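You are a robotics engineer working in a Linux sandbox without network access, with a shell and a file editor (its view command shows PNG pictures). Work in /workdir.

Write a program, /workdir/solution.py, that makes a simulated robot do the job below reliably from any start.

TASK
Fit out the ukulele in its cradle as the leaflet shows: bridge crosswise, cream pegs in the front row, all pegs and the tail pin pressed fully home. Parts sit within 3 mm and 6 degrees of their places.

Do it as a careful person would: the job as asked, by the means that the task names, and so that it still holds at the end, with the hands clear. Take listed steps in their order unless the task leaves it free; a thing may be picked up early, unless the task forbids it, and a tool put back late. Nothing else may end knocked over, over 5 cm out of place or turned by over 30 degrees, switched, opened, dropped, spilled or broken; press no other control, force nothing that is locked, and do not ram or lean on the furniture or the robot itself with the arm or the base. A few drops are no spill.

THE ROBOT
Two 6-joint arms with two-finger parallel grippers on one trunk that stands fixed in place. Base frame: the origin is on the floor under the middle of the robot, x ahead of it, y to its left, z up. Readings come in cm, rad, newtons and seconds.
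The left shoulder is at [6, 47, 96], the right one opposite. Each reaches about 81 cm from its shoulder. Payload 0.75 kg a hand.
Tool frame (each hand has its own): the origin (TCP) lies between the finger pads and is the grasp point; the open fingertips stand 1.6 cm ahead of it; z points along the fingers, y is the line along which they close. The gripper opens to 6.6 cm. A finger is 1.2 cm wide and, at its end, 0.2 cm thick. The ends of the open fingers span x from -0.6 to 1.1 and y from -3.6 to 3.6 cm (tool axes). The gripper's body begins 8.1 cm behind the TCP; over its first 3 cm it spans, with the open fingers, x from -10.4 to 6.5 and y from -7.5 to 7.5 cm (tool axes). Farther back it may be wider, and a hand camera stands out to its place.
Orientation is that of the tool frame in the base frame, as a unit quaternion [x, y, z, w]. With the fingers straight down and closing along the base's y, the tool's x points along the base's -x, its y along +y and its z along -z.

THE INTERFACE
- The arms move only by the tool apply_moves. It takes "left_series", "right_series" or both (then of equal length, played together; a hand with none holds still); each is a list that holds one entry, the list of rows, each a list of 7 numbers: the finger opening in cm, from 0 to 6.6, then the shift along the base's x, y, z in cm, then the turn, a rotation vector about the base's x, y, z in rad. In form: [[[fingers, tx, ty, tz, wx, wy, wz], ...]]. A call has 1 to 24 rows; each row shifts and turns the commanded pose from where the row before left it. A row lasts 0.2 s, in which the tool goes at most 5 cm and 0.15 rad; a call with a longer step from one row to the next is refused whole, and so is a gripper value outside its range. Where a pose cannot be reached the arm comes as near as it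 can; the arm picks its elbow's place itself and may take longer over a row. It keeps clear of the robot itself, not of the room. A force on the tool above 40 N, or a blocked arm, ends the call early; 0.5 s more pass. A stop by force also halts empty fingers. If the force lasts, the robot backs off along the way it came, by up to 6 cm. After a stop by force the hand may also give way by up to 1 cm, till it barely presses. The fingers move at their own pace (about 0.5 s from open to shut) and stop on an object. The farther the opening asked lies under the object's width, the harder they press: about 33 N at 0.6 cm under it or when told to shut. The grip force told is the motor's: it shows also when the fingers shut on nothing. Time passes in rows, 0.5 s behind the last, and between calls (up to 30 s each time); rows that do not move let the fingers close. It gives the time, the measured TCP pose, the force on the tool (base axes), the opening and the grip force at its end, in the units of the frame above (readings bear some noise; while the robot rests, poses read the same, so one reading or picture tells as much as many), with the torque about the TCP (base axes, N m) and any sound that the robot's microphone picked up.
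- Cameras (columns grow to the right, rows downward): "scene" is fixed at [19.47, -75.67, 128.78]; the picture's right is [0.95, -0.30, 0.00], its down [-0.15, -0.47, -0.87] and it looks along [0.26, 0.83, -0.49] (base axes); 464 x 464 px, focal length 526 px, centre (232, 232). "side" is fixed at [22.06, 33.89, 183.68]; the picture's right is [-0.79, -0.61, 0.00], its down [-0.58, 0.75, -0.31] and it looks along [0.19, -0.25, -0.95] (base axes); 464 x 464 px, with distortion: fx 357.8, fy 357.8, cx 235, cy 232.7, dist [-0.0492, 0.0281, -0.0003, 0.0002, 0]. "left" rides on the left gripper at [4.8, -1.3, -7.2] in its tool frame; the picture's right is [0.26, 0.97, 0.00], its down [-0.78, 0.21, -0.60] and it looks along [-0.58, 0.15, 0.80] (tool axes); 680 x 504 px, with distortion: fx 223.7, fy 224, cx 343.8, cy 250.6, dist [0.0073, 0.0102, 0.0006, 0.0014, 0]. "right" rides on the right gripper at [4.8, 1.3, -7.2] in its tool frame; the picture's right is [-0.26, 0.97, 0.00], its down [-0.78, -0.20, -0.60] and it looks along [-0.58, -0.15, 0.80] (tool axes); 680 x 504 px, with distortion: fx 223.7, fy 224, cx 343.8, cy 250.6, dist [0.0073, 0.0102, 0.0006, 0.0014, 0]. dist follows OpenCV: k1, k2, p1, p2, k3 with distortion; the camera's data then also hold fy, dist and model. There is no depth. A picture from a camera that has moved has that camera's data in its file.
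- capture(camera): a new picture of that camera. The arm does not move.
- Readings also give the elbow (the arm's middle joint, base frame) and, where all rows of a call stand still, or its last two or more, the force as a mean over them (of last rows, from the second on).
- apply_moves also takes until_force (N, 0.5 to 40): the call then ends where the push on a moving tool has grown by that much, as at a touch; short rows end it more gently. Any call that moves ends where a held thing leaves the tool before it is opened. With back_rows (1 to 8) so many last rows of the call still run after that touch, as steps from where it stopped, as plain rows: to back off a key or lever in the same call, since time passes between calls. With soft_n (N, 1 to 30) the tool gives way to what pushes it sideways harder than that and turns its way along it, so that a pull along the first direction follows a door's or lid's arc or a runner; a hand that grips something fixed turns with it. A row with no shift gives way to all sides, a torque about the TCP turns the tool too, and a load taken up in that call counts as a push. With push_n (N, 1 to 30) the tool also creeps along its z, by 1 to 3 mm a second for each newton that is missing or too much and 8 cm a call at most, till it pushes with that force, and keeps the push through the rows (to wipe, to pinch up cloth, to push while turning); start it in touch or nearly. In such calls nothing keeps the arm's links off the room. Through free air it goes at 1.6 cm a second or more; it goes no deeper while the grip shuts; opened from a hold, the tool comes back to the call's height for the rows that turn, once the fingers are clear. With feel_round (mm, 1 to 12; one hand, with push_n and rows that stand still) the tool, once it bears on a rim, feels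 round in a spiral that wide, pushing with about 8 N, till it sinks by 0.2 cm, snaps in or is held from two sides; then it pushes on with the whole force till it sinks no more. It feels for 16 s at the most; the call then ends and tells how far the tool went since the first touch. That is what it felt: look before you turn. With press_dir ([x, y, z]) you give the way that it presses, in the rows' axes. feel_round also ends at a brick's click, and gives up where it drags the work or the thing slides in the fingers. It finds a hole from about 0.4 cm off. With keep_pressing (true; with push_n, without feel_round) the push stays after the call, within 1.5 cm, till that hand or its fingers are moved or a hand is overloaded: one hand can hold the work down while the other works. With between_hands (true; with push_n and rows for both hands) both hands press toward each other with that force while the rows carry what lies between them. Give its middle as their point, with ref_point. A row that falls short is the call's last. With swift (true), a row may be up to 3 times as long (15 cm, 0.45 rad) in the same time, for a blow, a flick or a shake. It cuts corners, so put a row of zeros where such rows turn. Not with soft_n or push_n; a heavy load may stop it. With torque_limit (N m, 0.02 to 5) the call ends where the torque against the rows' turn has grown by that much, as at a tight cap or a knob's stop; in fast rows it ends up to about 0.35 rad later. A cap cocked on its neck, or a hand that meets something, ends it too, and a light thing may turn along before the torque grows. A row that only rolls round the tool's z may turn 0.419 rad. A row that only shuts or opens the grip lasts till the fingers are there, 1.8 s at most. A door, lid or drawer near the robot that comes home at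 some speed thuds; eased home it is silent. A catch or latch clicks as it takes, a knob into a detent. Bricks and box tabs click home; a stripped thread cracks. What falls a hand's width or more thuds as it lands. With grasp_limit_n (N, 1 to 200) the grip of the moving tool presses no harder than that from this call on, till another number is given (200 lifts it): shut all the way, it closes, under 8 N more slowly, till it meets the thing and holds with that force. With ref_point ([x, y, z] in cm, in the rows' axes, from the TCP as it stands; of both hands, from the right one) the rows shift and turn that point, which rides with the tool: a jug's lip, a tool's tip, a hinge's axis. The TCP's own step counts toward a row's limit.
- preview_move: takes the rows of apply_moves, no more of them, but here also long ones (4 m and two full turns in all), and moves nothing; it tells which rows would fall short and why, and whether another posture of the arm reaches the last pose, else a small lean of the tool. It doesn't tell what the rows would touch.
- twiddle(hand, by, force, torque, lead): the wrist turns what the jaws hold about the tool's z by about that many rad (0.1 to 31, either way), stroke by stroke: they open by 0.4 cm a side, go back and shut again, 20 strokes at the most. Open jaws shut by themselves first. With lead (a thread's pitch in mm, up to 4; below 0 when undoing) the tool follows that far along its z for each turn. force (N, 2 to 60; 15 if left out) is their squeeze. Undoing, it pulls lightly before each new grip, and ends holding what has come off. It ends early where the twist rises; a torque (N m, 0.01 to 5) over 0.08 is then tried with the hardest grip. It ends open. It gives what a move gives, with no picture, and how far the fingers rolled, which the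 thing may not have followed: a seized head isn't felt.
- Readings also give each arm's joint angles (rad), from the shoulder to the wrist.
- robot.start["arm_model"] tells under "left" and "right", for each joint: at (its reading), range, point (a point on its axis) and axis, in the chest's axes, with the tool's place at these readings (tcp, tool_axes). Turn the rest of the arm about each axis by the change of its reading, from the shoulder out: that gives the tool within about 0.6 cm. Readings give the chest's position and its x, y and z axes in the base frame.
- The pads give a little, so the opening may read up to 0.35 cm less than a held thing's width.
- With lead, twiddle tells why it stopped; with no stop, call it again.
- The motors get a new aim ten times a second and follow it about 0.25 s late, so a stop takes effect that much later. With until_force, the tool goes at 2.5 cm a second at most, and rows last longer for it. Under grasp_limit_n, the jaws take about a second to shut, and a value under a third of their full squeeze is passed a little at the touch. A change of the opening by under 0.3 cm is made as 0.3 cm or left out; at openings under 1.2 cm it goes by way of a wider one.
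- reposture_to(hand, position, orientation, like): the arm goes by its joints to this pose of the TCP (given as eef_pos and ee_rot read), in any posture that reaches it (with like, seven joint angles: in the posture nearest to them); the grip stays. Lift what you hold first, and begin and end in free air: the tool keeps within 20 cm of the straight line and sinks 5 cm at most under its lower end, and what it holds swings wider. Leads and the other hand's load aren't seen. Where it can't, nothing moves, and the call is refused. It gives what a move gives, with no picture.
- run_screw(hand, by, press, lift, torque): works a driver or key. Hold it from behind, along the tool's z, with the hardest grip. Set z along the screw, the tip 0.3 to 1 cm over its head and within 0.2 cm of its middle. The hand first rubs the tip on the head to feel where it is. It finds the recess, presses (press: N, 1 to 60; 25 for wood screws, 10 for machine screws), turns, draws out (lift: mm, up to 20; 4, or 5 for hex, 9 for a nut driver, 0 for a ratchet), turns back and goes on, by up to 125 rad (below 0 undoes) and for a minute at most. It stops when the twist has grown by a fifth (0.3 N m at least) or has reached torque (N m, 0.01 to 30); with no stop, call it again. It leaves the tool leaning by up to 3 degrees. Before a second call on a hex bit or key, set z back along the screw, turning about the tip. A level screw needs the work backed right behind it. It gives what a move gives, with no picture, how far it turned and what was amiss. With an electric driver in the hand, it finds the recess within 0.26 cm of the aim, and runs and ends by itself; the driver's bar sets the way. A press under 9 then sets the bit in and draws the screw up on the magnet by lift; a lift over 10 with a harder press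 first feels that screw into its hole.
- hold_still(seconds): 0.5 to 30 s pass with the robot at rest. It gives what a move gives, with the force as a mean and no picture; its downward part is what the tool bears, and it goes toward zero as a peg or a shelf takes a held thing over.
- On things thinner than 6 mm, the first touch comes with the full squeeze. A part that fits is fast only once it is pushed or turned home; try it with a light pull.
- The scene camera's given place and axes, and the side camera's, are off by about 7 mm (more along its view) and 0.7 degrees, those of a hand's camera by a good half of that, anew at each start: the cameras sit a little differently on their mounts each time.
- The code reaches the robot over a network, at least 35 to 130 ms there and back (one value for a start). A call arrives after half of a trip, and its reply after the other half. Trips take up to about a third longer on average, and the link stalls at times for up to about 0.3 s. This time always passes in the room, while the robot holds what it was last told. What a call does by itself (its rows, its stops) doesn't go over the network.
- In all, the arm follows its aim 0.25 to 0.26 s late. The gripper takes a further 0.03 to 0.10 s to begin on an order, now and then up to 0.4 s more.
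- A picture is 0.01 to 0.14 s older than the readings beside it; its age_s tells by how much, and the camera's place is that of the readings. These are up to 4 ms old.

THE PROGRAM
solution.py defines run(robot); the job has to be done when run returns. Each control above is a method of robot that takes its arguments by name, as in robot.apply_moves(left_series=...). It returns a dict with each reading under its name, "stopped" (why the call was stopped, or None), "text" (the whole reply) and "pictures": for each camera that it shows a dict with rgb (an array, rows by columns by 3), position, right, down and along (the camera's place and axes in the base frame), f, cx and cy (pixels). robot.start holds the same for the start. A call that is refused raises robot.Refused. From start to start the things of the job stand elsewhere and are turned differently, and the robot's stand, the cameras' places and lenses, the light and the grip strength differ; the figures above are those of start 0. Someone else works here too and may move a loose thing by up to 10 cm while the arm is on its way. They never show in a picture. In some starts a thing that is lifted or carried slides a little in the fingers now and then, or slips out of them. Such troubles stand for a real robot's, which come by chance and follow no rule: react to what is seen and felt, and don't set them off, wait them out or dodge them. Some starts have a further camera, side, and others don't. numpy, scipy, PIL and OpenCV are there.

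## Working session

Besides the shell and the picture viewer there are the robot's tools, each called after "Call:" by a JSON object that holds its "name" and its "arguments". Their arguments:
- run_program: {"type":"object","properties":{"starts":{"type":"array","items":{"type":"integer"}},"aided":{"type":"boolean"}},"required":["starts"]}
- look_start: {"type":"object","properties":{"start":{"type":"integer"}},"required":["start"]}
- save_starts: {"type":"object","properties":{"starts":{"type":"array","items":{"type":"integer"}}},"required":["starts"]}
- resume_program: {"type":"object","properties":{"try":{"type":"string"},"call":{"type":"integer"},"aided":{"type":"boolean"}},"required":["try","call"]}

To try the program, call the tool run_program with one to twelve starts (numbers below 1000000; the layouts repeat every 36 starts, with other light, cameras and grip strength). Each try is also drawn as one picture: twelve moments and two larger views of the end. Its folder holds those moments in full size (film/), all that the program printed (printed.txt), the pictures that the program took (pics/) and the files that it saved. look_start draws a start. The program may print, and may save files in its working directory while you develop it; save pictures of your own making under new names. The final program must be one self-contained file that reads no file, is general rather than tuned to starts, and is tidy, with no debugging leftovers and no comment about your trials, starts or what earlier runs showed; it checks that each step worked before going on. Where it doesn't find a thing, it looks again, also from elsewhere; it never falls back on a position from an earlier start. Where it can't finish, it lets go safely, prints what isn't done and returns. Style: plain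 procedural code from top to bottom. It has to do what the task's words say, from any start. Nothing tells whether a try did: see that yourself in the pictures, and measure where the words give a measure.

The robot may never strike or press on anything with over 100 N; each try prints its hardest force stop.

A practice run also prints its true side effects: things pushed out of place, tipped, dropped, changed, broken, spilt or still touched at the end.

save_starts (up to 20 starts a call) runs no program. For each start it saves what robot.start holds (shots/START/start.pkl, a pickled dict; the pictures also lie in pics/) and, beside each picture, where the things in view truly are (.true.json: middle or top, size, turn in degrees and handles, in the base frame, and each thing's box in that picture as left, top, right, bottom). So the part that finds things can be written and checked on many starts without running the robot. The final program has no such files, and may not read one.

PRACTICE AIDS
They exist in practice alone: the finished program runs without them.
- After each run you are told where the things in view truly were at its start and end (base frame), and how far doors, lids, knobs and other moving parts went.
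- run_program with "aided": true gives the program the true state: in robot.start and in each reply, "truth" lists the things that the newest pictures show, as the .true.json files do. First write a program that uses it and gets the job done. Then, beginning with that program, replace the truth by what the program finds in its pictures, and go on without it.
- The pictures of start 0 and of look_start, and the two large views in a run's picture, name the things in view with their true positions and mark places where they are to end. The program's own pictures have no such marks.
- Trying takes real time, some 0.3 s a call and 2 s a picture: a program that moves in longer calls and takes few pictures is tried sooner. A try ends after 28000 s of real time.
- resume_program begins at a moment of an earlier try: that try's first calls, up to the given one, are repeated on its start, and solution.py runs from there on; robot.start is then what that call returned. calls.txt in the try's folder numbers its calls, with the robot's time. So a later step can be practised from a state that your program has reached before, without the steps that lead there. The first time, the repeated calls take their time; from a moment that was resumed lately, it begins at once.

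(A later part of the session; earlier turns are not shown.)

```bash
cd /workdir && cat src/20_shapes.py src/35_things.py; cat b.sh; cat dev/hooks.py
```

```text
# ---------------------------------------------------------------- shapes

# A paint is a box in (log red/green, log blue/green, log green), taken against the table's green.
# Further boxes are for gloss or glare, and for shade.
PAINTS = {
    "table": [[(-0.09, 0.09), (-0.12, 0.12), (-0.85, 0.45)]],
    "orange": [[(0.46, 0.72), (-0.75, -0.03), (-0.62, 0.35)], [(0.34, 0.50), (-0.03, 0.20), (-0.10, 0.70)],
               [(0.54, 0.72), (-0.75, -0.20), (-1.90, -0.60)]],
    "wood": [[(0.31, 0.44), (-0.32, -0.04), (-0.40, 0.55)], [(0.26, 0.42), (-0.10, 0.09), (0.18, 0.70)],
             [(0.29, 0.40), (-0.35, -0.16), (-1.10, -0.40)]],
    "cream": [[(0.18, 0.31), (0.04, 0.25), (-0.45, 0.90)]],
    "brown": [[(0.30, 0.62), (-0.35, 0.15), (-1.50, -0.35)], [(0.28, 0.45), (0.00, 0.25), (-0.80, -0.08)],
              [(0.50, 0.72), (-0.62, -0.20), (-2.40, -1.35)]],
    "black": [[(-0.15, 0.60), (-0.45, 0.45), (-4.00, -0.85)]],
    "ebony": [[(-0.15, 0.45), (-0.30, 0.50), (-4.00, -1.00)], [(0.13, 0.32), (0.08, 0.32), (-1.00, -0.25)]],
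    "ink": [[(-0.10, 1.60), (-1.60, 0.45), (-4.00, -0.55)]],
    "brass": [[(0.05, 1.00), (-2.20, -0.66), (-1.60, 0.10)], [(0.30, 0.60), (-1.10, -0.52), (-0.05, 0.90)]],
    "shell": [[(-0.35, 0.55), (-0.30, 0.35), (-3.00, -0.70)], [(0.05, 0.30), (0.12, 0.35), (-0.90, 1.20)]],
    "petal": [[(0.12, 0.32), (0.02, 0.30), (-0.25, 1.20)]],
    "any": [[(-9, 9), (-9, 9), (-9, 9)]],
}
PAINT = {name: k for k, name in enumerate(PAINTS)}
PAINT_BOX = np.array([(3 * boxes)[:3] for boxes in PAINTS.values()], np.float32)
PAINT_SOFT = np.array([0.05, 0.08, 0.14], np.float32)


def circle(radius, x=0.0, y=0.0, n=24):
    a = np.arange(n) * 2 * np.pi / n
    return np.c_[x + radius * np.cos(a), y + radius * np.sin(a)]


def oblong(length, width, x=0.0, y=0.0):
    return np.array([[1, 1], [-1, 1], [-1, -1], [1, -1]]) * [length / 2, width / 2] + [x, y]


def at_height(outline, z):
    return np.c_[outline, np.full(len(outline), float(z))]


def solid(points, paint, weight=1.0):
    """A convex piece. Its outline in a picture is fitted with that weight."""
    points = np.asarray(points, float)
    planes = np.unique(np.round(ConvexHull(points).equations, 5), axis=0)
    middle = points.mean(0)
    return dict(points=points, planes=planes, paint=PAINT[paint], weight=weight, middle=middle,
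                radius=np.linalg.norm(points - middle, axis=1).max())


def prism(outline, z0, z1, paint, weight=1.0):
    return solid(np.r_[at_height(outline, z0), at_height(outline, z1)], paint, weight)


def lathe(profile, paint, weight=1.0, x=0.0, y=0.0):
    return solid(np.vstack([at_height(circle(r, x, y), z) for r, z in profile]), paint, weight)


def marks(outline, z, breadth, inside, outside="any", weight=1.0, wall=0, closed=True):
    """Edges that run anticlockwise round a patch of that breadth on a level face, as rows of
    start, end, inner paint, outer paint, weight, the wall below (+1: seen, -1: hidden, 0: either), and breadth."""
    a = at_height(outline, z)
    rest = np.tile([PAINT[inside], PAINT[outside], weight, wall, breadth], (len(a), 1))
    rows = np.c_[a, np.roll(a, -1, 0), rest]
    return rows if closed else rows[:-1]


def shape(solids, edges=(), showing=1.0):
    """Of a shiny thing's edges only a share is showing."""
    return dict(solids=solids, marks=np.vstack([np.zeros((0, 11)), *edges]), showing=showing)


# ---------------------------------------------------------------- the things of the job (cm)

# The ukulele's frame: the middle of the sound hole on the top face, y toward the tail.
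HALF_BODY = np.array([[1.31, 10.54], [2.92, 10.26], [4.39, 9.63], [5.78, 8.57], [6.83, 7.08], [7.68, 5.47], [8.14, 3.41],
                      [8.33, 1.2], [8.31, -1.02], [7.83, -3.04], [7.08, -5.52], [5.88, -8.11], [5.12, -10.37], [4.55, -12.34],
                      [3.43, -14.69], [2.36, -16.59], [2.2, -18.0], [2.11, -25.0], [2.11, -31.89], [2.78, -33.09],
                      [3.72, -34.65], [3.85, -37.0], [3.95, -41.0], [3.97, -44.61], [3.45, -45.83], [2.53, -46.48], [1.38, -46.9]])
TOP_HEIGHT = 3.8
TAIL_HOLE, FRETBOARD_MIDDLE, NUT_SLOT, DOWELS = 8.3, -21.15, -31.85, (-14.5, -27.5)
MEDALLION_PITS = [(2.7, -8.5), (-2.7, -8.5)]
PEG_ROWS, PEG_COLUMNS = {"black": 2.3, "cream": -2.3}, (-35.5, -38.5, -41.5, -44.5)
FINGERTIP = np.array([0.34, 0.0, 1.6])


def mirrored(half):
    return np.r_[half[::-1], half * [-1, 1]]


def ukulele_shape():
    edges = [marks(mirrored(HALF_BODY), -0.1, 4, "orange", "table", 0.3, -1),
             marks(mirrored(HALF_BODY), -2.5, 4, "orange", "any", 0.1, 1),
             marks(circle(0.43, 0, TAIL_HOLE, 16), 0, 0.85, "ink", "orange"),
             marks(oblong(3.66, 0.87, 0, NUT_SLOT), 0, 0.85, "ink", "orange", 0.5),
             marks(circle(5.05, n=48), 0, 0.5, "any", "orange", 0.3, -1)]
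    for k in range(36):
        angles, radii = (10 * k + np.array([-4.18, 0, 4.18])) * DEG, np.array([5.47, 6.59, 5.47])
        edges.append(marks(np.c_[radii * np.cos(angles), radii * np.sin(angles)], 0, 0.5, "ink", "orange", closed=False))
    edges += [marks(circle(0.435, x, y, 16), 0, 0.85, "ink", "orange") for x in PEG_ROWS.values() for y in PEG_COLUMNS]
    edges += [marks(circle(1.45, x, y), 0, 1.5, "any", "orange", 0.5, -1) for x, y in MEDALLION_PITS]
    solids = [prism(mirrored(HALF_BODY[a:b]) * [0.97, 1], -2.5, -0.1, "orange", 0) for a, b in ((15, 19), (0, 16), (18, 27))]
    solids += [prism(circle(4.6), -1, -0.09, "ink", 0)] + [lathe([(0.3, 0), (0.3, 0.66), (0.19, 0.9)], "cream", 1, 0, y) for y in DOWELS]
    return shape(solids, edges)


def fingers_shape(width):
    """The two fingers at that opening, in the tool's frame."""
    wedge = np.array([(0.84, 0, 1.6), (-0.165, 0, 1.6), (0.84, 0.18, 1.6), (-0.165, 0.18, 1.6), (1.9, 0.55, -3.75), (1.9, 2.55, -3.75),
                      (-2.69, 0.71, -5.45), (-2.69, 2.85, -5.45), (1.57, 0.7, -5.45), (1.57, 2.5, -5.45)])
    bulge = [(1.8, -3.75), (2.32, -4.27), (2.58, -4.85), (2.45, -5.45), (1.8, -5.85), (1.8, -9), (-2.8, -9), (-2.8, -5.3), (-0.3, -3.8)]
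    root = np.array([(x, y, z) for x, z in bulge for y in (0.15 - 0.1 * z, 3.1)])
    return shape([solid(points * [1, side, 1] + [0, side * width / 2, 0], "black", weight)
                  for side in (-1, 1) for points, weight in ((wedge, 1), (root, 0))])


def peg_shape(paint):
    return shape([lathe([(0.3, 0), (0.4, 0.15), (0.4, 1.35)], paint, 0.2), lathe([(0.68, 1.35), (0.68, 1.56)], paint),
                  lathe([(0.36, 1.56), (0.36, 2.39)], paint), lathe([(0.64, 2.39), (0.8, 2.54), (0.8, 3.62), (0.58, 3.9)], paint)])


def pin_shape():
    rings = [marks(circle(r), z, 0.8, "brass", "brass", 0.6, wall) for r, z, wall in ((0.6, 3.18, 0), (0.9, 2.87, 1), (0.9, 1.96, 1))]
    return shape([lathe([(0.3, 0), (0.4, 0.15), (0.4, 1.35)], "brass", 0.3), lathe([(0.75, 1.35), (0.75, 1.57)], "brass", 0.6),
                  lathe([(0.45, 1.57), (0.9, 1.96), (0.9, 2.87), (0.6, 3.18)], "brass")], rings, 0.82)


def medallion_shape():
    angles = np.arange(7, 18) * np.pi / 6
    petal = np.c_[0.72 + 0.45 * np.cos(angles), 0.26 * np.sin(angles)]
    return shape([prism(circle(0.9), 1.3, 1.401, "petal", 0), lathe([(1.4, 0), (1.4, 1.2), (1.23, 1.4)], "shell", 0.5)],
                 [marks(petal @ about(2, k * np.pi / 3)[:2, :2], 1.4, 0.5, "petal", closed=False) for k in range(6)])


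def soundboard_shape():
    return shape([prism(oblong(5.4, 1.8), 0.6, 1.8, "brown", 1.5), prism(circle(5, n=48), 0, 0.6, "wood", 0.7)],
                 [marks(oblong(4.47, 0.48), 1.8, 0.48, "ink", weight=0.5)])


def fretboard_shape():
    holes = [marks(circle(0.356, 0, y, 12), 0.86, 0.69, "any", "brown", 2) for y in (6.65, -6.39)]
    frets = [21.36 - 31.56 * 2 ** (-k / 12) for k in (1, *range(3, 13), 14, 15)]
    sides = [marks(np.array([[-1.9, y - side * 0.055], [1.9, y - side * 0.055]])[::-side], 0.915, 0.3, "brown", weight=0.3, closed=False)
             for y in frets for side in (-1, 1)]
    return shape([prism(oblong(4.19, 20.42, 0, 0.03), 0, 0.8, "brown")], holes + sides)


def rack_shape():
    return shape([prism(oblong(9.43, 23.9), 0, 1.75, "wood")])


def block_shape():
    return shape([prism(oblong(6, 10), 0, 1.0, "wood")], [marks(oblong(3.65, 0.9, 0, y), 1.0, 0.9, "any", "wood", 0.2) for y in (-3, 3)])


def leaflet_shape():
    """The room behind the ukulele in which the leaflet leans back."""
    return shape([solid([(x, y, z - TOP_HEIGHT) for x, z in ((10, 0), (24, 27), (45, 27), (45, 0)) for y in (-56, 14)], "any", 0)])


def across(axis, width, heights, drawback=0.0):
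    return [(np.array([0, 0, z]), np.eye(3)["xy".index(axis)], width, drawback + 0.3 * k) for k, z in enumerate(heights)]


# What is known of each kind of thing:
#   form, raised     its shape, and how far over the table it rests
#   tries            how often to try to fit that shape to a picture
#   lies, slant      the ways it can lie (turn about x, and the turn about z after which it looks the same), and how unevenly
#   pinches          where to take it (point, closing direction, width, drawback)
#   alike            the step between turns that fit its seat alike
#   foot, depth      the points that go into its seat, and how deep
#   slotted          whether that seat is a slot, on whose end it may ride
#   lookout          from where to look at the seat before the part hides it
#   cants, lead      by how many degrees to dip its far side along x and y, and how far short of the seat to land it
#   bearing          how far below to aim while it bears on the rim
#   entry, home      from what depth on it is caught, and how near the bottom it counts as home
#   play, askew      the covariance of its pose in its seat, and of what it may be off if it has not got in
#   pushes, presses  the forces (and rockings) with which to push it in from the grip, and those with which to press it from above
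#   holds            where the ukulele is to be held down meanwhile
LOOSE_FIT = dict(depth=0.6, bearing=0.1, entry=0.06, home=0.27, slotted=False, pushes=(), presses=(6, 10),
                 play=spread([0.03, 0.03, 0.2], 2), askew=spread([0.1, 0.1, 0.4], 6))
SLOT_FIT = dict(LOOSE_FIT, lies=[(0, 180), (90, 180)], alike=180, slotted=True,
                play=spread([0.15, 0.03, 0.2], [2, 6, 0.5]), askew=spread([0.2, 0.05, 0.4], [3, 8, 0.5]))
PUSH_FIT = dict(LOOSE_FIT, lies=[(0, 15), (83, 360), (180, 15)], alike=15, foot=at_height(circle(0.3, n=8), 0), depth=1.35,
                cants=[(0, 0)], lead=(0, 0), bearing=0.5, entry=0.2, home=-np.inf,
                pushes=((7, ()), (14, (-1.2, 1.0))), presses=(19, 22, 25, 22, 25, 28, 22, 25, 28, 30))
KINDS = {
    "ukulele": dict(form=ukulele_shape(), lies=[(0, 360)], raised=TOP_HEIGHT - 2.5, tries=18),
    "rack": dict(form=rack_shape(), lies=[(0, 180)]),
    "block": dict(form=block_shape(), lies=[(0, 180)]),
    "soundboard": dict(LOOSE_FIT, form=soundboard_shape(), lies=[(0, 180)], alike=180, foot=at_height(circle(5), 0),
                       cants=[(1.8, 1.8)], lead=(0.25, 0.25), pinches=across("y", 1.8, [1.1]) + across("x", 5.4, [1.1], 2.0)),
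    "fretboard": dict(LOOSE_FIT, form=fretboard_shape(), lies=[(0, 180)], alike=360, raised=0.4, slant=(0.4, 3, 10), tries=8,
                      foot=np.array([[0, y - FRETBOARD_MIDDLE, 0] for y in DOWELS]), depth=0.9, lookout=(-4.5, 0, 0),
                      cants=[(0, 0), (-5, 0), (-10, 0)], lead=(0.03, 0.03), bearing=0.4, entry=0.19,
                      askew=spread([0.3, 0.4, 0.5], [3, 14, 3]),
                      pinches=[(np.array([0, y, 0.4]), np.eye(3)[0], 4.2, (y / 6) ** 2) for y in range(-8, 9, 2)]),
    "nut": dict(SLOT_FIT, form=shape([prism(oblong(3.6, 0.8), 0, 1.8, "ebony")]), foot=at_height(oblong(3.6, 0.8), 0),
                cants=[(4, 4)], lead=(0.4, 0.13), pinches=across("y", 0.8, [1.1, 1.35, 1.55, 1.7]) + across("x", 3.6, [1.1, 1.4], 0.6)),
    "saddle": dict(SLOT_FIT, form=shape([prism(oblong(4.4, 0.4), 0, 1.9, "cream")]), foot=at_height(oblong(4.4, 0.4), 0),
                   cants=[(3.5, 6)], lead=(0.4, 0.12), pinches=across("y", 0.4, [1.2]) + across("x", 4.4, [1.2], 0.6)),
    "medallion": dict(LOOSE_FIT, form=medallion_shape(), lies=[(0, 60), (90, 360), (180, 15)], alike=15, foot=at_height(circle(1.4), 0),
                      cants=[(6, 6)], lead=(0.25, 0.25), home=0.42, pinches=across("x", 2.8, [0.85])),
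    "tail pin": dict(PUSH_FIT, form=pin_shape(), pinches=across("x", 1.8, [2.2]), holds=[np.array([0, -40, 0])]),
    "cream peg": dict(PUSH_FIT, form=peg_shape("cream"), pinches=across("x", 1.6, [2.75])),
    "black peg": dict(PUSH_FIT, form=peg_shape("ebony"), pinches=across("x", 1.6, [2.75])),
}


def is_round(part):
    return part["alike"] <= 15


#!/bin/bash
cd /workdir; cat src/*.py "$@" > solution.py; python3 -m pyflakes solution.py 2>/dev/null | head; python3 -c "import ast;ast.parse(open('solution.py').read())"


import pickle, time, traceback
LOG, MOVES, CLOCK, BUDGET = [], [], [0.0], dict(looks=450, wall=3600)
_look, _fit, _run = look, fit, run
OUT = open("log.txt", "w")
def fmt(a):
    return " ".join(str(np.round(x, 2).tolist() if isinstance(x, np.ndarray) else round(float(x), 2) if isinstance(x, (float, np.floating)) else x) for x in a)
def say(*a):
    OUT.write("%d " % (len(LOG) - 1) + fmt(a) + "\n"); OUT.flush()
def snapshot(world):
    return {n: place_of(t) for n, t in world["things"].items() if known(t)}
def close_log(world):
    if LOG and "after" not in LOG[-1]:
        LOG[-1]["after"] = snapshot(world); LOG[-1]["cam"] = LOG[-1].pop("view")["pose"]
        pickle.dump(LOG[-1], open("look%03d.pkl" % (len(LOG) - 1), "wb")); LOG[-1] = dict(after=0)
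class Spy:
    def __init__(s, robot): s.robot, s.start, s.Refused, s.calls = robot, robot.start, robot.Refused, 0
    def __getattr__(s, name):
        def call(**k):
            r = getattr(s.robot, name)(**k); s.last = r; s.calls += 1; CLOCK[0] = r.get("time", CLOCK[0])
            extra = {k: v for k, v in r.items() if not k.startswith(("left_", "right_", "chest")) and k not in ("text", "pictures", "time", "truth", "taken", "stops so far") and "allow a turn" not in k and v is not None}
            if extra: say("call", s.calls, name, str(extra)[:300])
            return r
        return call
def look(world, arm):
    close_log(world)
    if len(LOG) > BUDGET["looks"] or time.time() - T0 > BUDGET["wall"]: raise RuntimeError("budget")
    LOG.append(dict(fits=[], hand=arm["name"], width=arm["width"], before=snapshot(world), call=world["robot"].calls))
    view = _look(world, arm); r = world["robot"].last
    pic = dict(r["pictures"][arm["name"]]); pic["rgb"] = cv2.imencode(".png", pic["rgb"])[1]
    LOG[-1].update(picture=pic, view=view, q=arm["q"], truth=r.get("truth"))
    return view
def fit(view, form, T, cov, others=(), start=None, tries=3):
    f = _fit(view, form, T, cov, others, start, tries)
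    if LOG and "fits" in LOG[-1]:
        kind = [k for k, v in KINDS.items() if v["form"] is form]
        LOG[-1]["fits"].append((kind[0] if kind else "fingers", T, cov, f))
    return f
_send, SENDS = send, []
def send(world, arm, aims, **o):
    close_log(world)
    r = _send(world, arm, aims, **o); SENDS.append((len(LOG), arm["name"], arm["aim"], arm["q"], len(aims))); arm["force"] = np.array(world["robot"].last[arm["name"] + "_contact_force"])
    return r
def shares():
    return " ".join("%s %.2f/%d" % (k[:3], f["share"], f["count"]) for k, _, _, f in LOG[-1].get("fits", [])[-3:])
_follow = follow
def follow(world, arm, path, free=True, newtons=0):
    rec = dict(hand=arm["name"], q0=arm["q"], aim0=arm["aim"], path=np.array(path), lags=arm["lags"].copy(), free=free, newtons=newtons, look=len(LOG), astray=arm["astray"])
    r = _follow(world, arm, path, free, newtons)
    MOVES.append(dict(rec, q=arm["q"], aim=arm["aim"], ran=r, force=arm["force"], links=arm["links"]))
    return r
def where(part):
    if not known(part) or not known(part["host"]): return ["?"]
    S = seat_of(part, part["depth"]); d = twist_to(S, place_of(part)); o = radial(part["hand"], S); B = np.array([o, np.cross(UP, o), UP])
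    if part["kind"] in ("nut", "saddle"): B = np.array([np.sign(S[0, 0]) * S[:3, 0], np.sign(S[1, 1]) * S[:3, 1], UP])
    return ["%+.2f %+.2f" % tuple((B @ d[:3])[:2]), "h %+.2f %+.2f" % (over_rim(part).min(), over_rim(part).max()), "r %+.1f %+.1f %+.1f" % tuple(B @ d[3:] / DEG)]
def traced(name, tell):
    inner = globals()[name]
    def outer(world, *a, **k):
        c = world["robot"].calls; r = inner(world, *a, **k); say(name, *tell(r, world["robot"].calls - c, *a)); return r
    globals()[name] = outer
traced("see_held", lambda r, n, p: [*where(p), "F", p["hand"]["force"].round(0).astype(int), "w", p["hand"]["width"], (inv(p["hand"]["local"]) @ place_of(p))[:3, 3], shares()])
traced("see_standing", lambda r, n, a, p: [r, place_of(p)[:3, 3] if known(p) else None, shares()])
traced("line_up", lambda r, n, p, *a: [n, *where(p)])
traced("sink", lambda r, n, p, by, *a: [by, *where(p), p["hand"]["force"].round(0).astype(int)])
traced("inspect", lambda r, n, v, p: [p["name"], r, "proud", proud(p), *where(p), shares()])
traced("enter", lambda r, n, p, c: ["-----", p["name"], r, n])
traced("push_in", lambda r, n, p: [n, *where(p)])
traced("press", lambda r, n, p, f: [f])
traced("pick", lambda r, n, p, pl: [p["name"], r, pl["arm"]["name"], "cost", pl["cost"], "w", pl["width"], "tilt", np.arcsin(-(pl["goal"] @ pl["grip"])[2, 0]) / DEG, "relay" in pl])
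traced("set_down", lambda r, n, p, g: [r, g[0]["pose"][:3, 3], place_of(p)[:3, 3] if known(p) else None, lean(place_of(p)) if known(p) else None, shares()])
traced("find", lambda r, n, p: [p["name"], r, *([place_of(p)[:3, 3], lean(place_of(p))] if r else [])])
traced("survey", lambda r, n, *a: [n])
traced("fit_part", lambda r, n, p: ["=====", p["name"], r, n, "calls; now", WORLD[0]["robot"].calls, "t", CLOCK[0], "cpu", time.process_time(), "wall", time.time() - T0])
WORLD, T0, _set_up = [], time.time(), set_up
def set_up(robot):
    WORLD.append(_set_up(Spy(robot))); return WORLD[0]
def run(robot):
    try: _run(robot)
    except Exception: print(traceback.format_exc()[-500:] if "budget" not in traceback.format_exc() else "budget")
    close_log(WORLD[0]); pickle.dump(MOVES, open("moves.pkl", "wb")); pickle.dump(SENDS, open("sends.pkl", "wb"))
    print(len(LOG), "looks", WORLD[0]["robot"].calls, "calls", round(CLOCK[0]), "s; wall", round(time.time() - T0))
```

```bash
cd /workdir && cat src/40_scene.py src/70_survey.py
```

```text
# ---------------------------------------------------------------- where things are, and how well that is known
# Each thing (the table and the hands too) has a pose on what carries it. One covariance spans them all.

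TABLE_HEIGHT = 74.0
# By how much a thing's height (cm) and its turns about x and y (degrees) may differ from those of a way it can lie.
LEVEL, TUMBLED, LEANING = (0.02, 0.2, 0.2), (0.15, 5, 20), (0.5, 16, 16)
MAP_CORNER, MAP_SIZE, MAP_STEP = np.array([15.0, -75.0]), (425, 750), 0.2


def add_thing(world, name, **facts):
    count = len(world["cov"])
    world["cov"] = np.pad(world["cov"], (0, 6))
    world["things"][name] = dict(name=name, slot=slice(count, count + 6), on=None, local=None, **facts)
    return world["things"][name]


def place_of(thing):
    return thing["local"] if thing["on"] is None else place_of(thing["on"]) @ thing["local"]


def known(thing):
    return thing["local"] is not None and (thing["on"] is None or known(thing["on"]))


def carrier_axes(thing):
    return np.kron(np.eye(2), np.eye(3) if thing["on"] is None else place_of(thing["on"])[:3, :3])


def loosen(world, thing, cov):
    axes = carrier_axes(thing)
    world["cov"][thing["slot"], thing["slot"]] += axes.T @ cov @ axes


def put(world, thing, T, cov, on=None):
    thing.update(on=on, local=T if on is None else inv(place_of(on)) @ T)
    world["cov"][thing["slot"], :] = world["cov"][:, thing["slot"]] = 0
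    loosen(world, thing, cov)


def sway(world, thing, point):
    """How a point that rides with the thing is twisted by errors in all the poses."""
    rates = np.zeros((6, len(world["cov"])))
    while thing is not None:
        arm = np.eye(6)
        arm[:3, 3:] = -skew(point - place_of(thing)[:3, 3])
        rates[:, thing["slot"]] = arm @ carrier_axes(thing)
        thing = thing["on"]
    return rates


def around_it(world, *but):
    return [(t["form"], place_of(t)) for t in world["things"].values() if "form" in t and known(t) and not any(t is b for b in but)]


def in_the_way(world, view, thing):
    return around_it(world, thing) + [(view["fingers"], place_of(view["arm"]))]


def doubt_of(world, view, thing):
    point = place_of(thing)[:3, 3]
    rates = sway(world, thing, point) - sway(world, view["arm"], point)
    return rates, rates @ world["cov"] @ rates.T + spread(0.005, 0.02)


def sighting(world, view, thing, slack=0, start=None, tries=3):
    return fit(view, thing["form"], place_of(thing), doubt_of(world, view, thing)[1] + slack, in_the_way(world, view, thing), start, tries)


def worth(thing, found):
    """The share of a thing's edges that were found, marked down if they are few for its size."""
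    return found["share"] * min(found["count"] / max(30, 5 * np.ptp(corners_of(thing["form"]), axis=0).max()), 1)


def locate(world, view, thing, least=0.5, slack=None, start=None, loose=None):
    """Fits a thing where it is expected, or within a slack (its own, or that of what is loose) if it fits much better there,
    and the better the less likely that is. If it is found, corrects its pose, the hand's, and all that hangs on them."""
    if not known(thing):
        return False
    found, loose = sighting(world, view, thing, start=start), loose or thing
    if slack is not None and found["share"] < 0.8:
        moved = sighting(world, view, thing, lever(slack, place_of(thing)[:3, 3] - place_of(loose)[:3, 3]), tries=thing.get("tries", 3))
        if merit(moved) > 1.35 * merit(found) and worth(thing, moved) > 0.2 and moved["share"] > least + 0.1 * max(moved["off"] - 2, 0):
            loosen(world, loose, slack)
            found = moved
    if found["share"] < least - 0.1 * (found["count"] > 150) or found["count"] < 12:
        return False
    rates, cov = doubt_of(world, view, thing)
    seen = inv(view["pose"]) @ found["pose"]
    gain = world["cov"] @ rates.T @ np.linalg.inv(cov)
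    world["cov"] -= gain @ (cov - found["cov"]) @ gain.T
    for _ in range(3):
        step = gain @ twist_to(place_of(thing), view["pose"] @ seen)
        for other in filter(known, world["things"].values()):
            other["local"] = twisted(other["local"], step[other["slot"]])
        view["pose"] = place_of(view["arm"]) @ view["arm"]["mount"]
    return True


def cells(points):
    return np.clip(np.round((points[..., :2] - MAP_CORNER) / MAP_STEP).astype(int), 0, np.array(MAP_SIZE) - 1)


def cell_points(stride=1):
    return np.stack(np.meshgrid(*(np.arange(0, n, stride) for n in MAP_SIZE), indexing="ij"), -1) * MAP_STEP + MAP_CORNER


def height_map(world, *but):
    """The height of the table and of what stands on it, seen from above."""
    heights, points = np.full(MAP_SIZE, place_of(world["things"]["table"])[2, 3], np.float32), cell_points()
    placed, ukulele = around_it(world, *but), world["things"]["ukulele"]
    for form, T in placed + ([(leaflet_shape(), place_of(ukulele))] if known(ukulele) else []):
        for piece in form["solids"]:
            corners = cells(carry(T, piece["points"]))
            (x0, y0), (x1, y1) = corners.min(0), corners.max(0) + 1
            normals = piece["planes"][:, :3] @ T[:3, :3].T
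            normals[np.abs(normals[:, 2]) < 1e-6, 2] = 1e-6
            z = -(points[x0:x1, y0:y1] @ normals[:, :2].T + piece["planes"][:, 3] - normals @ T[:3, 3]) / normals[:, 2]
            top, bottom = z[..., normals[:, 2] > 0].min(-1), z[..., normals[:, 2] < 0].max(-1)
            heights[x0:x1, y0:y1] = np.maximum(heights[x0:x1, y0:y1], np.where(top > bottom, top, 0))
    return heights


def under(grid, points):
    where = cells(points)
    return grid[where[..., 0], where[..., 1]]


def corners_of(form):
    return np.vstack([piece["points"] for piece in form["solids"]])


def lying(thing, degrees):
    """The thing turned about x and set down, with the middle of its first piece over the origin."""
    T = spin("x", degrees)
    middle = carry(T, thing["form"]["solids"][0]["middle"])
    return shifted(T, [-middle[0], -middle[1], thing.get("raised", 0) - carry(T, corners_of(thing["form"]))[:, 2].min()])


def probes_of(form, T):
    """Points on top of a shape with their paints, and points just outside it at its foot and at its top."""
    corners, dice = carry(T, corners_of(form)), np.random.default_rng(0)
    gap = 0.5 + 0.03 * np.ptp(corners[:, :2], axis=0).max()
    points = dice.uniform(corners[:, :2].min(0) - gap, corners[:, :2].max(0) + gap, (900, 2))
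    above = pose([0, 0, 500], about(0, np.pi))
    depth, paints = cast(np.c_[points * [1, -1] / 500, np.ones(len(points))], pieces_of(dict(pose=above), [(form, T)]))
    on = np.isfinite(depth)
    away = np.linalg.norm(points[:, None] - points[on], axis=-1).min(1)
    ring = points[(away > 0.6 * gap) & (away < 1.2 * gap)][:40]
    rows = np.concatenate([np.flatnonzero(on & (paints == paint))[:40] for paint in np.unique(paints[on])])
    return np.c_[points, 500 - depth][rows], paints[rows], [at_height(ring, z) for z in (corners[:, 2].min(), corners[:, 2].max())]


def ground_in(view, others):
    """Where the picture shows the table, or other things that are known to stand there."""
    covered = np.zeros(view["rgb"].shape[:2], np.float32)
    for piece, T in pieces_of(view, others):
        points = carry(T, piece["points"])
        if points[:, 2].min() > 0.5:
            cv2.fillConvexPoly(covered, cv2.convexHull(to_pixels(view, flatten(points)).clip(-2000, 2000).astype(np.int32)), 0.7)
    return np.maximum(paint_map(view, PAINT["table"]), covered)


def guesses(world, view, thing, heights, ground):
    """Poses at which the picture has the thing's paints and the ground round them, the likeliest few for each way it can lie."""
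    others, best = in_the_way(world, view, thing), []
    first = thing["form"]["solids"][0]
    size = np.ptp(corners_of(thing["form"])[:, :2], axis=0).max()
    spots = cell_points(2 + int(size / 12)).reshape(-1, 2)
    spots = np.c_[spots, under(heights, spots)]
    spots = spots[spots[:, 2] < heights.min() + (7 if "hand" in thing else 1)]
    bare = paint_map(view, PAINT["table"])
    for tip, period in thing["lies"][:None if world["begun"] else 1]:
        base, paint = lying(thing, tip), thing["form"]["solids"][-1 if tip else 0]["paint"]
        shows = cv2.dilate(paint_map(view, paint, 1.5), np.ones((9, 9))) * (1 - bare) > 0.3
        middles = spots + carry(base, first["middle"])
        pixels, ahead = project(view, middles), carry(inv(view["pose"]), middles)
        sight = np.minimum(45 + size, 3 * (view["pose"][2, 3] - middles[:, 2]))
        rows = np.flatnonzero(in_frame(view, pixels, 20) & (ahead[:, 2] > 3) & (np.linalg.norm(ahead, axis=1) < sight))
        rows = rows[shows[tuple(pixels[rows].round().astype(int).T[::-1])]]
        depth, cover = cast(ahead[rows] / ahead[rows, 2:], pieces_of(view, others))
        rows = rows[depth > ahead[rows, 2] + np.where(cover == paint, 5, 0)][:30000]
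        if not len(rows):
            continue
        clear = lookup(ground, project(view, spots[rows, None] + at_height(circle(min(size / 2 + 1, 8), n=12), 0))).mean(1)
        rows = np.random.default_rng(0).permutation(rows[clear >= min(0.5, clear.max() - 0.2)])[:1200]
        (inner, paints, outer), found, most = probes_of(thing["form"], base), [], len(best) + 5
        for yaw in np.arange(-period / 2, period / 2, np.clip(300 / size, 5, 20)):
            R = spin("z", yaw)
            inside = project(view, spots[rows, None] + carry(R, inner))
            outside = [project(view, spots[rows, None] + carry(R, ring)) for ring in outer]
            score = sum(lookup(paint_map(view, p), inside[:, paints == p], cv2.BORDER_CONSTANT).sum(1) for p in set(paints)) / len(paints)
            ringed = np.maximum(*(lookup(ground, ring) for ring in outside)).mean(1)
            score += ringed - (ringed < 0.25) - lookup(bare, inside).mean(1)
            found += [(score[k], shifted(R @ base, spots[rows[k]])) for k in np.argsort(-score)[:12]]
        for score, T in sorted(found, key=lambda pair: -pair[0]):
            if score > 0.8 and len(best) < most and all(np.any(apart(T, other) > [1 + size / 25, 40]) for other in best):
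                best.append(T)
    return best


def standing_out(view, form, T, ground):
    """By how much more the picture has a shape's paints just inside its outline than outside it. That is marked down
    if the ground shows on one side of it only, as along the table's edge, and is naught if the fingers hide much of it."""
    s, whole = (edge_samples(view, [(shape(form["solids"]), T)], others) for others in ([(view["fingers"], place_of(view["arm"]))], ()))
    if len(s["pixels"]) <= 0.6 * len(whole["pixels"]):
        return 0.0
    sides = np.array([s["pixels"] + gap * s["outward"] for gap in (-2, 5)])
    inside, outside = sum(lookup(paint_map(view, p), sides[:, s["inside"] == p]).sum(1) for p in set(s["inside"]))
    groundless = np.maximum(1 - lookup(ground, np.array([s["pixels"] + gap * s["outward"] for gap in (6, 12)])).max(0) / 0.7, 0)
    return (inside - outside - 1.5 * np.linalg.norm(groundless @ s["outward"])) / len(s["pixels"])


def search(world, view, thing, least=0.65):
    """Looks for a thing anywhere in the picture: resting flat or in its seat, or, if that fits much worse, leaning or on its head."""
    table, best = world["things"]["table"], None
    heights = height_map(world, thing, *(part for part in world["parts"] if np.ptp(corners_of(part["form"])) < 6))
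    size, others = np.ptp(corners_of(thing["form"])), in_the_way(world, view, thing)
    rough, ground = 0.4 + size / 40, ground_in(view, others)
    tried = [T for T in guesses(world, view, thing, heights, ground)
             if all(np.linalg.norm(T[:2, 3] - place[:2]) > 3 + size / 2 for place in thing.get("not at", ()))]
    if "hand" in thing:
        tried += list(twins(thing, place_of(thing["host"]) @ thing["seat"])[:4])
    for leaning in (False, True)[:1 + ("hand" in thing)]:
        for T in tried if least < 0.9 else ():
            slant = LEANING if leaning else thing.get("slant", TUMBLED if 45 < lean(T) < 135 and is_round(thing) else LEVEL)
            camera = sway(world, table, T[:3, 3]) - sway(world, view["arm"], T[:3, 3])
            cov = spread([rough, rough, slant[0]], [*slant[1:], 10], about(2, heading(T) * DEG)) + camera @ world["cov"] @ camera.T
            found = fit(view, thing["form"], T, cov, others, tries=1)
            if 0.35 < found["share"] < 0.75:
                found = fit(view, thing["form"], T, cov, others)
            middle = carry(found["pose"], thing["form"]["solids"][0]["middle"])
            score = worth(thing, found) - 0.25 * (lean(T) > 135) - max(0.5 - standing_out(view, thing["form"], found["pose"], ground), 0)
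            if score > least and under(heights, middle) < max(middle[2], under(heights, T[:3, 3]) + 0.1):
                best, least = (T, found["pose"], slant), score
        least += 0.12
    return best is not None and settle_on(world, view, thing, *best)


def settle_on(world, view, thing, guess, seen, slant):
    """Enters a thing that rests on its support like the guess and shows in the picture at the pose seen."""
    T = twisted(guess, twist_to(guess, seen) * [1, 1, 0, 0, 0, 1])
    put(world, thing, T, spread([5, 5, slant[0]], [*slant[1:], 30], about(2, heading(T) * DEG)), world["things"]["table"])
    return locate(world, view, thing, start=seen)


def in_plain_view(world, view, thing):
    placed = [(thing["form"], place_of(thing))]
    shown, whole = (len(edge_samples(view, placed, others, 2.5)["pixels"]) for others in (in_the_way(world, view, thing), ()))
    return shown > max(30, 0.6 * whole) and in_frame(view, project(view, place_of(thing)[:3, 3]), 25)


def vacated(view, thing):
    """Whether the picture shows the bare table where the thing should be."""
    middles = carry(place_of(thing), [piece["middle"] for piece in thing["form"]["solids"]])
    return lookup(paint_map(view, PAINT["table"], 1.5), project(view, middles)[None]).mean() > 0.5


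def review(world, view, thing):
    """Checks a thing's place against the picture, and searches the picture for it if it is unknown or not where it was."""
    there = worth(thing, sighting(world, view, thing)) if known(thing) else 0
    if there < 0.7 and (not known(thing) or in_plain_view(world, view, thing)):
        if search(world, view, thing, max(0.65, there + 0.12)):
            return True
        if there < 0.5 and known(thing) and vacated(view, thing):
            thing["local"] = None
    return locate(world, view, thing)


# ---------------------------------------------------------------- finding the things

# Places (x, y, z, tilt) from which a hand's camera takes in the table.
STATIONS = {"left": [(48, 10, 98, 15), (42, 5, 96, 0), (44, 36, 98, 0), (52, 36, 98, 25), (34, 28, 96, 0)],
            "right": [(48, -10, 98, 15), (42, -5, 96, 0), (44, -36, 98, 0), (52, -30, 98, 20), (34, -24, 96, 0)]}
PARKED = {"left": (36, 46, 102, 0), "right": (36, -46, 102, 0)}
WORK_AREA = (26, -54), (72, 54)


def park(world, arm):
    if not arm.get("parked"):
        travel(world, arm, pointing(arm, *PARKED[arm["name"]]))
        arm["parked"] = True


def call_up(world, arm):
    """Gives an arm the table to itself."""
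    for other in world["arms"]:
        if other is not arm:
            park(world, other)
    if arm.get("parked"):
        arm.update(parked=False, astray=True)


def stock(world, view, holder):
    """Enters what stands in a holder, which is turned whichever way round the picture bears out.
    A part that was taken out may lie elsewhere."""
    parts = [part for part in world["parts"] if part.get("kept", [None])[0] is holder and not known(part)]
    fingers = [(view["fingers"], place_of(view["arm"]))]
    ways = [holder["local"] @ spin("z", degrees) for degrees in (0, 180)]
    shares = np.array([[fit(view, part["form"], place_of(holder["on"]) @ way @ part["kept"][1], spread(0.2, 1), fingers, tries=1)["share"]
                        for part in parts] for way in ways])
    best = shares.sum(1).argmax()
    whole = in_frame(view, project(view, carry(place_of(holder), corners_of(holder["form"]))), -10).all()
    if shares[best].sum() > (0.3 if whole else 0.5) * len(parts) + 0.15:
        holder.update(local=ways[best], stocked=True)
        for part, share in zip(parts, shares[best]):
            if share > 0.6 or "hand" not in part:
                put(world, part, place_of(holder) @ part["kept"][1], lever(spread([0.04, 0.04, 0.02], [1.5, 1.5, 5]), -1.3 * UP), holder)
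        for part, share in zip(parts, shares[best]):
            if "hand" in part:
                search(world, view, part, max(0.65, share + 0.1))


def unstock(world, holder):
    holder.update(stocked=False, local=None)
    for part in world["parts"]:
        if part["on"] is holder:
            part.update(on=None, local=None)


def forget(world, part):
    """Marks a part as lost, and with it the holder that it stood in."""
    support = part["on"]
    part.update(last=place_of(part)[:3, 3], on=None, local=None)
    if support.get("stocked"):
        unstock(world, support)


def take_stock(world, view):
    """Checks or finds all that stands free on the table."""
    for thing in world["things"].values():
        if "form" not in thing or "done" in thing or thing.get("stocked") or thing["name"] == "ukulele" and view["arm"]["placed"]:
            continue
        if thing["name"] in ("rack", "block"):
            if search(world, view, thing):
                stock(world, view, thing)
        elif "kept" not in thing or "hand" in thing and thing["on"] is not thing["kept"][0]:
            review(world, view, thing)


def survey(world, enough, jitter=0.0):
    """Looks over the table from one station after another till there is enough."""
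    for arm in world["arms"]:
        for k, (x, y, z, tilt) in enumerate(STATIONS[arm["name"]]):
            if enough(arm, k):
                break
            call_up(world, arm)
            travel(world, arm, pointing(arm, x + jitter, y + 2 * jitter, z - abs(jitter), tilt))
            take_stock(world, look(world, arm))


def set_up(robot):
    """The world before anything is seen: the table, the hands, and the parts with their seats, in the leaflet's order."""
    world = dict(robot=robot, things={}, cov=np.zeros((0, 0)), parts=[], heard="", begun=False)
    put(world, add_thing(world, "table"), pose([50, 0, TABLE_HEIGHT]), spread([0, 0, 0.5], 0))
    world["arms"] = [add_arm(world, hand) for hand in ("left", "right")]
    ukulele, rack, block = (add_thing(world, name, **KINDS[name]) for name in ("ukulele", "rack", "block"))

    def add_part(name, kind, host, place, kept=None):
        part = add_thing(world, name, kind=kind, host=host, seat=pose(place), tried=[], **KINDS[kind])
        if kept:
            part["kept"] = kept[0], pose(kept[1])
        world["parts"].append(part)
        return part

    soundboard = add_part("soundboard", "soundboard", ukulele, (0, 0, -0.6))
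    add_part("fretboard", "fretboard", ukulele, (0, FRETBOARD_MIDDLE, 0))
    add_part("nut", "nut", ukulele, (0, NUT_SLOT, -0.6))
    add_part("saddle", "saddle", soundboard, (0, 0, 1.2), (block, (0, 3, 0.5)))
    add_part("tail pin", "tail pin", ukulele, (0, TAIL_HOLE, -1.35), (rack, (0, -10, 0.4)))
    for k, (x, y) in enumerate(MEDALLION_PITS):
        add_part(f"medallion {k + 1}", "medallion", ukulele, (x, y, -0.6))
    for colour, x in PEG_ROWS.items():
        for k, y in enumerate(PEG_COLUMNS):
            add_part(f"{colour} peg {k + 1}", f"{colour} peg", ukulele, (x, y, -1.35), (rack, (2.75 * np.sign(x), 10 - 5 * k, 0.4)))
    return world
```

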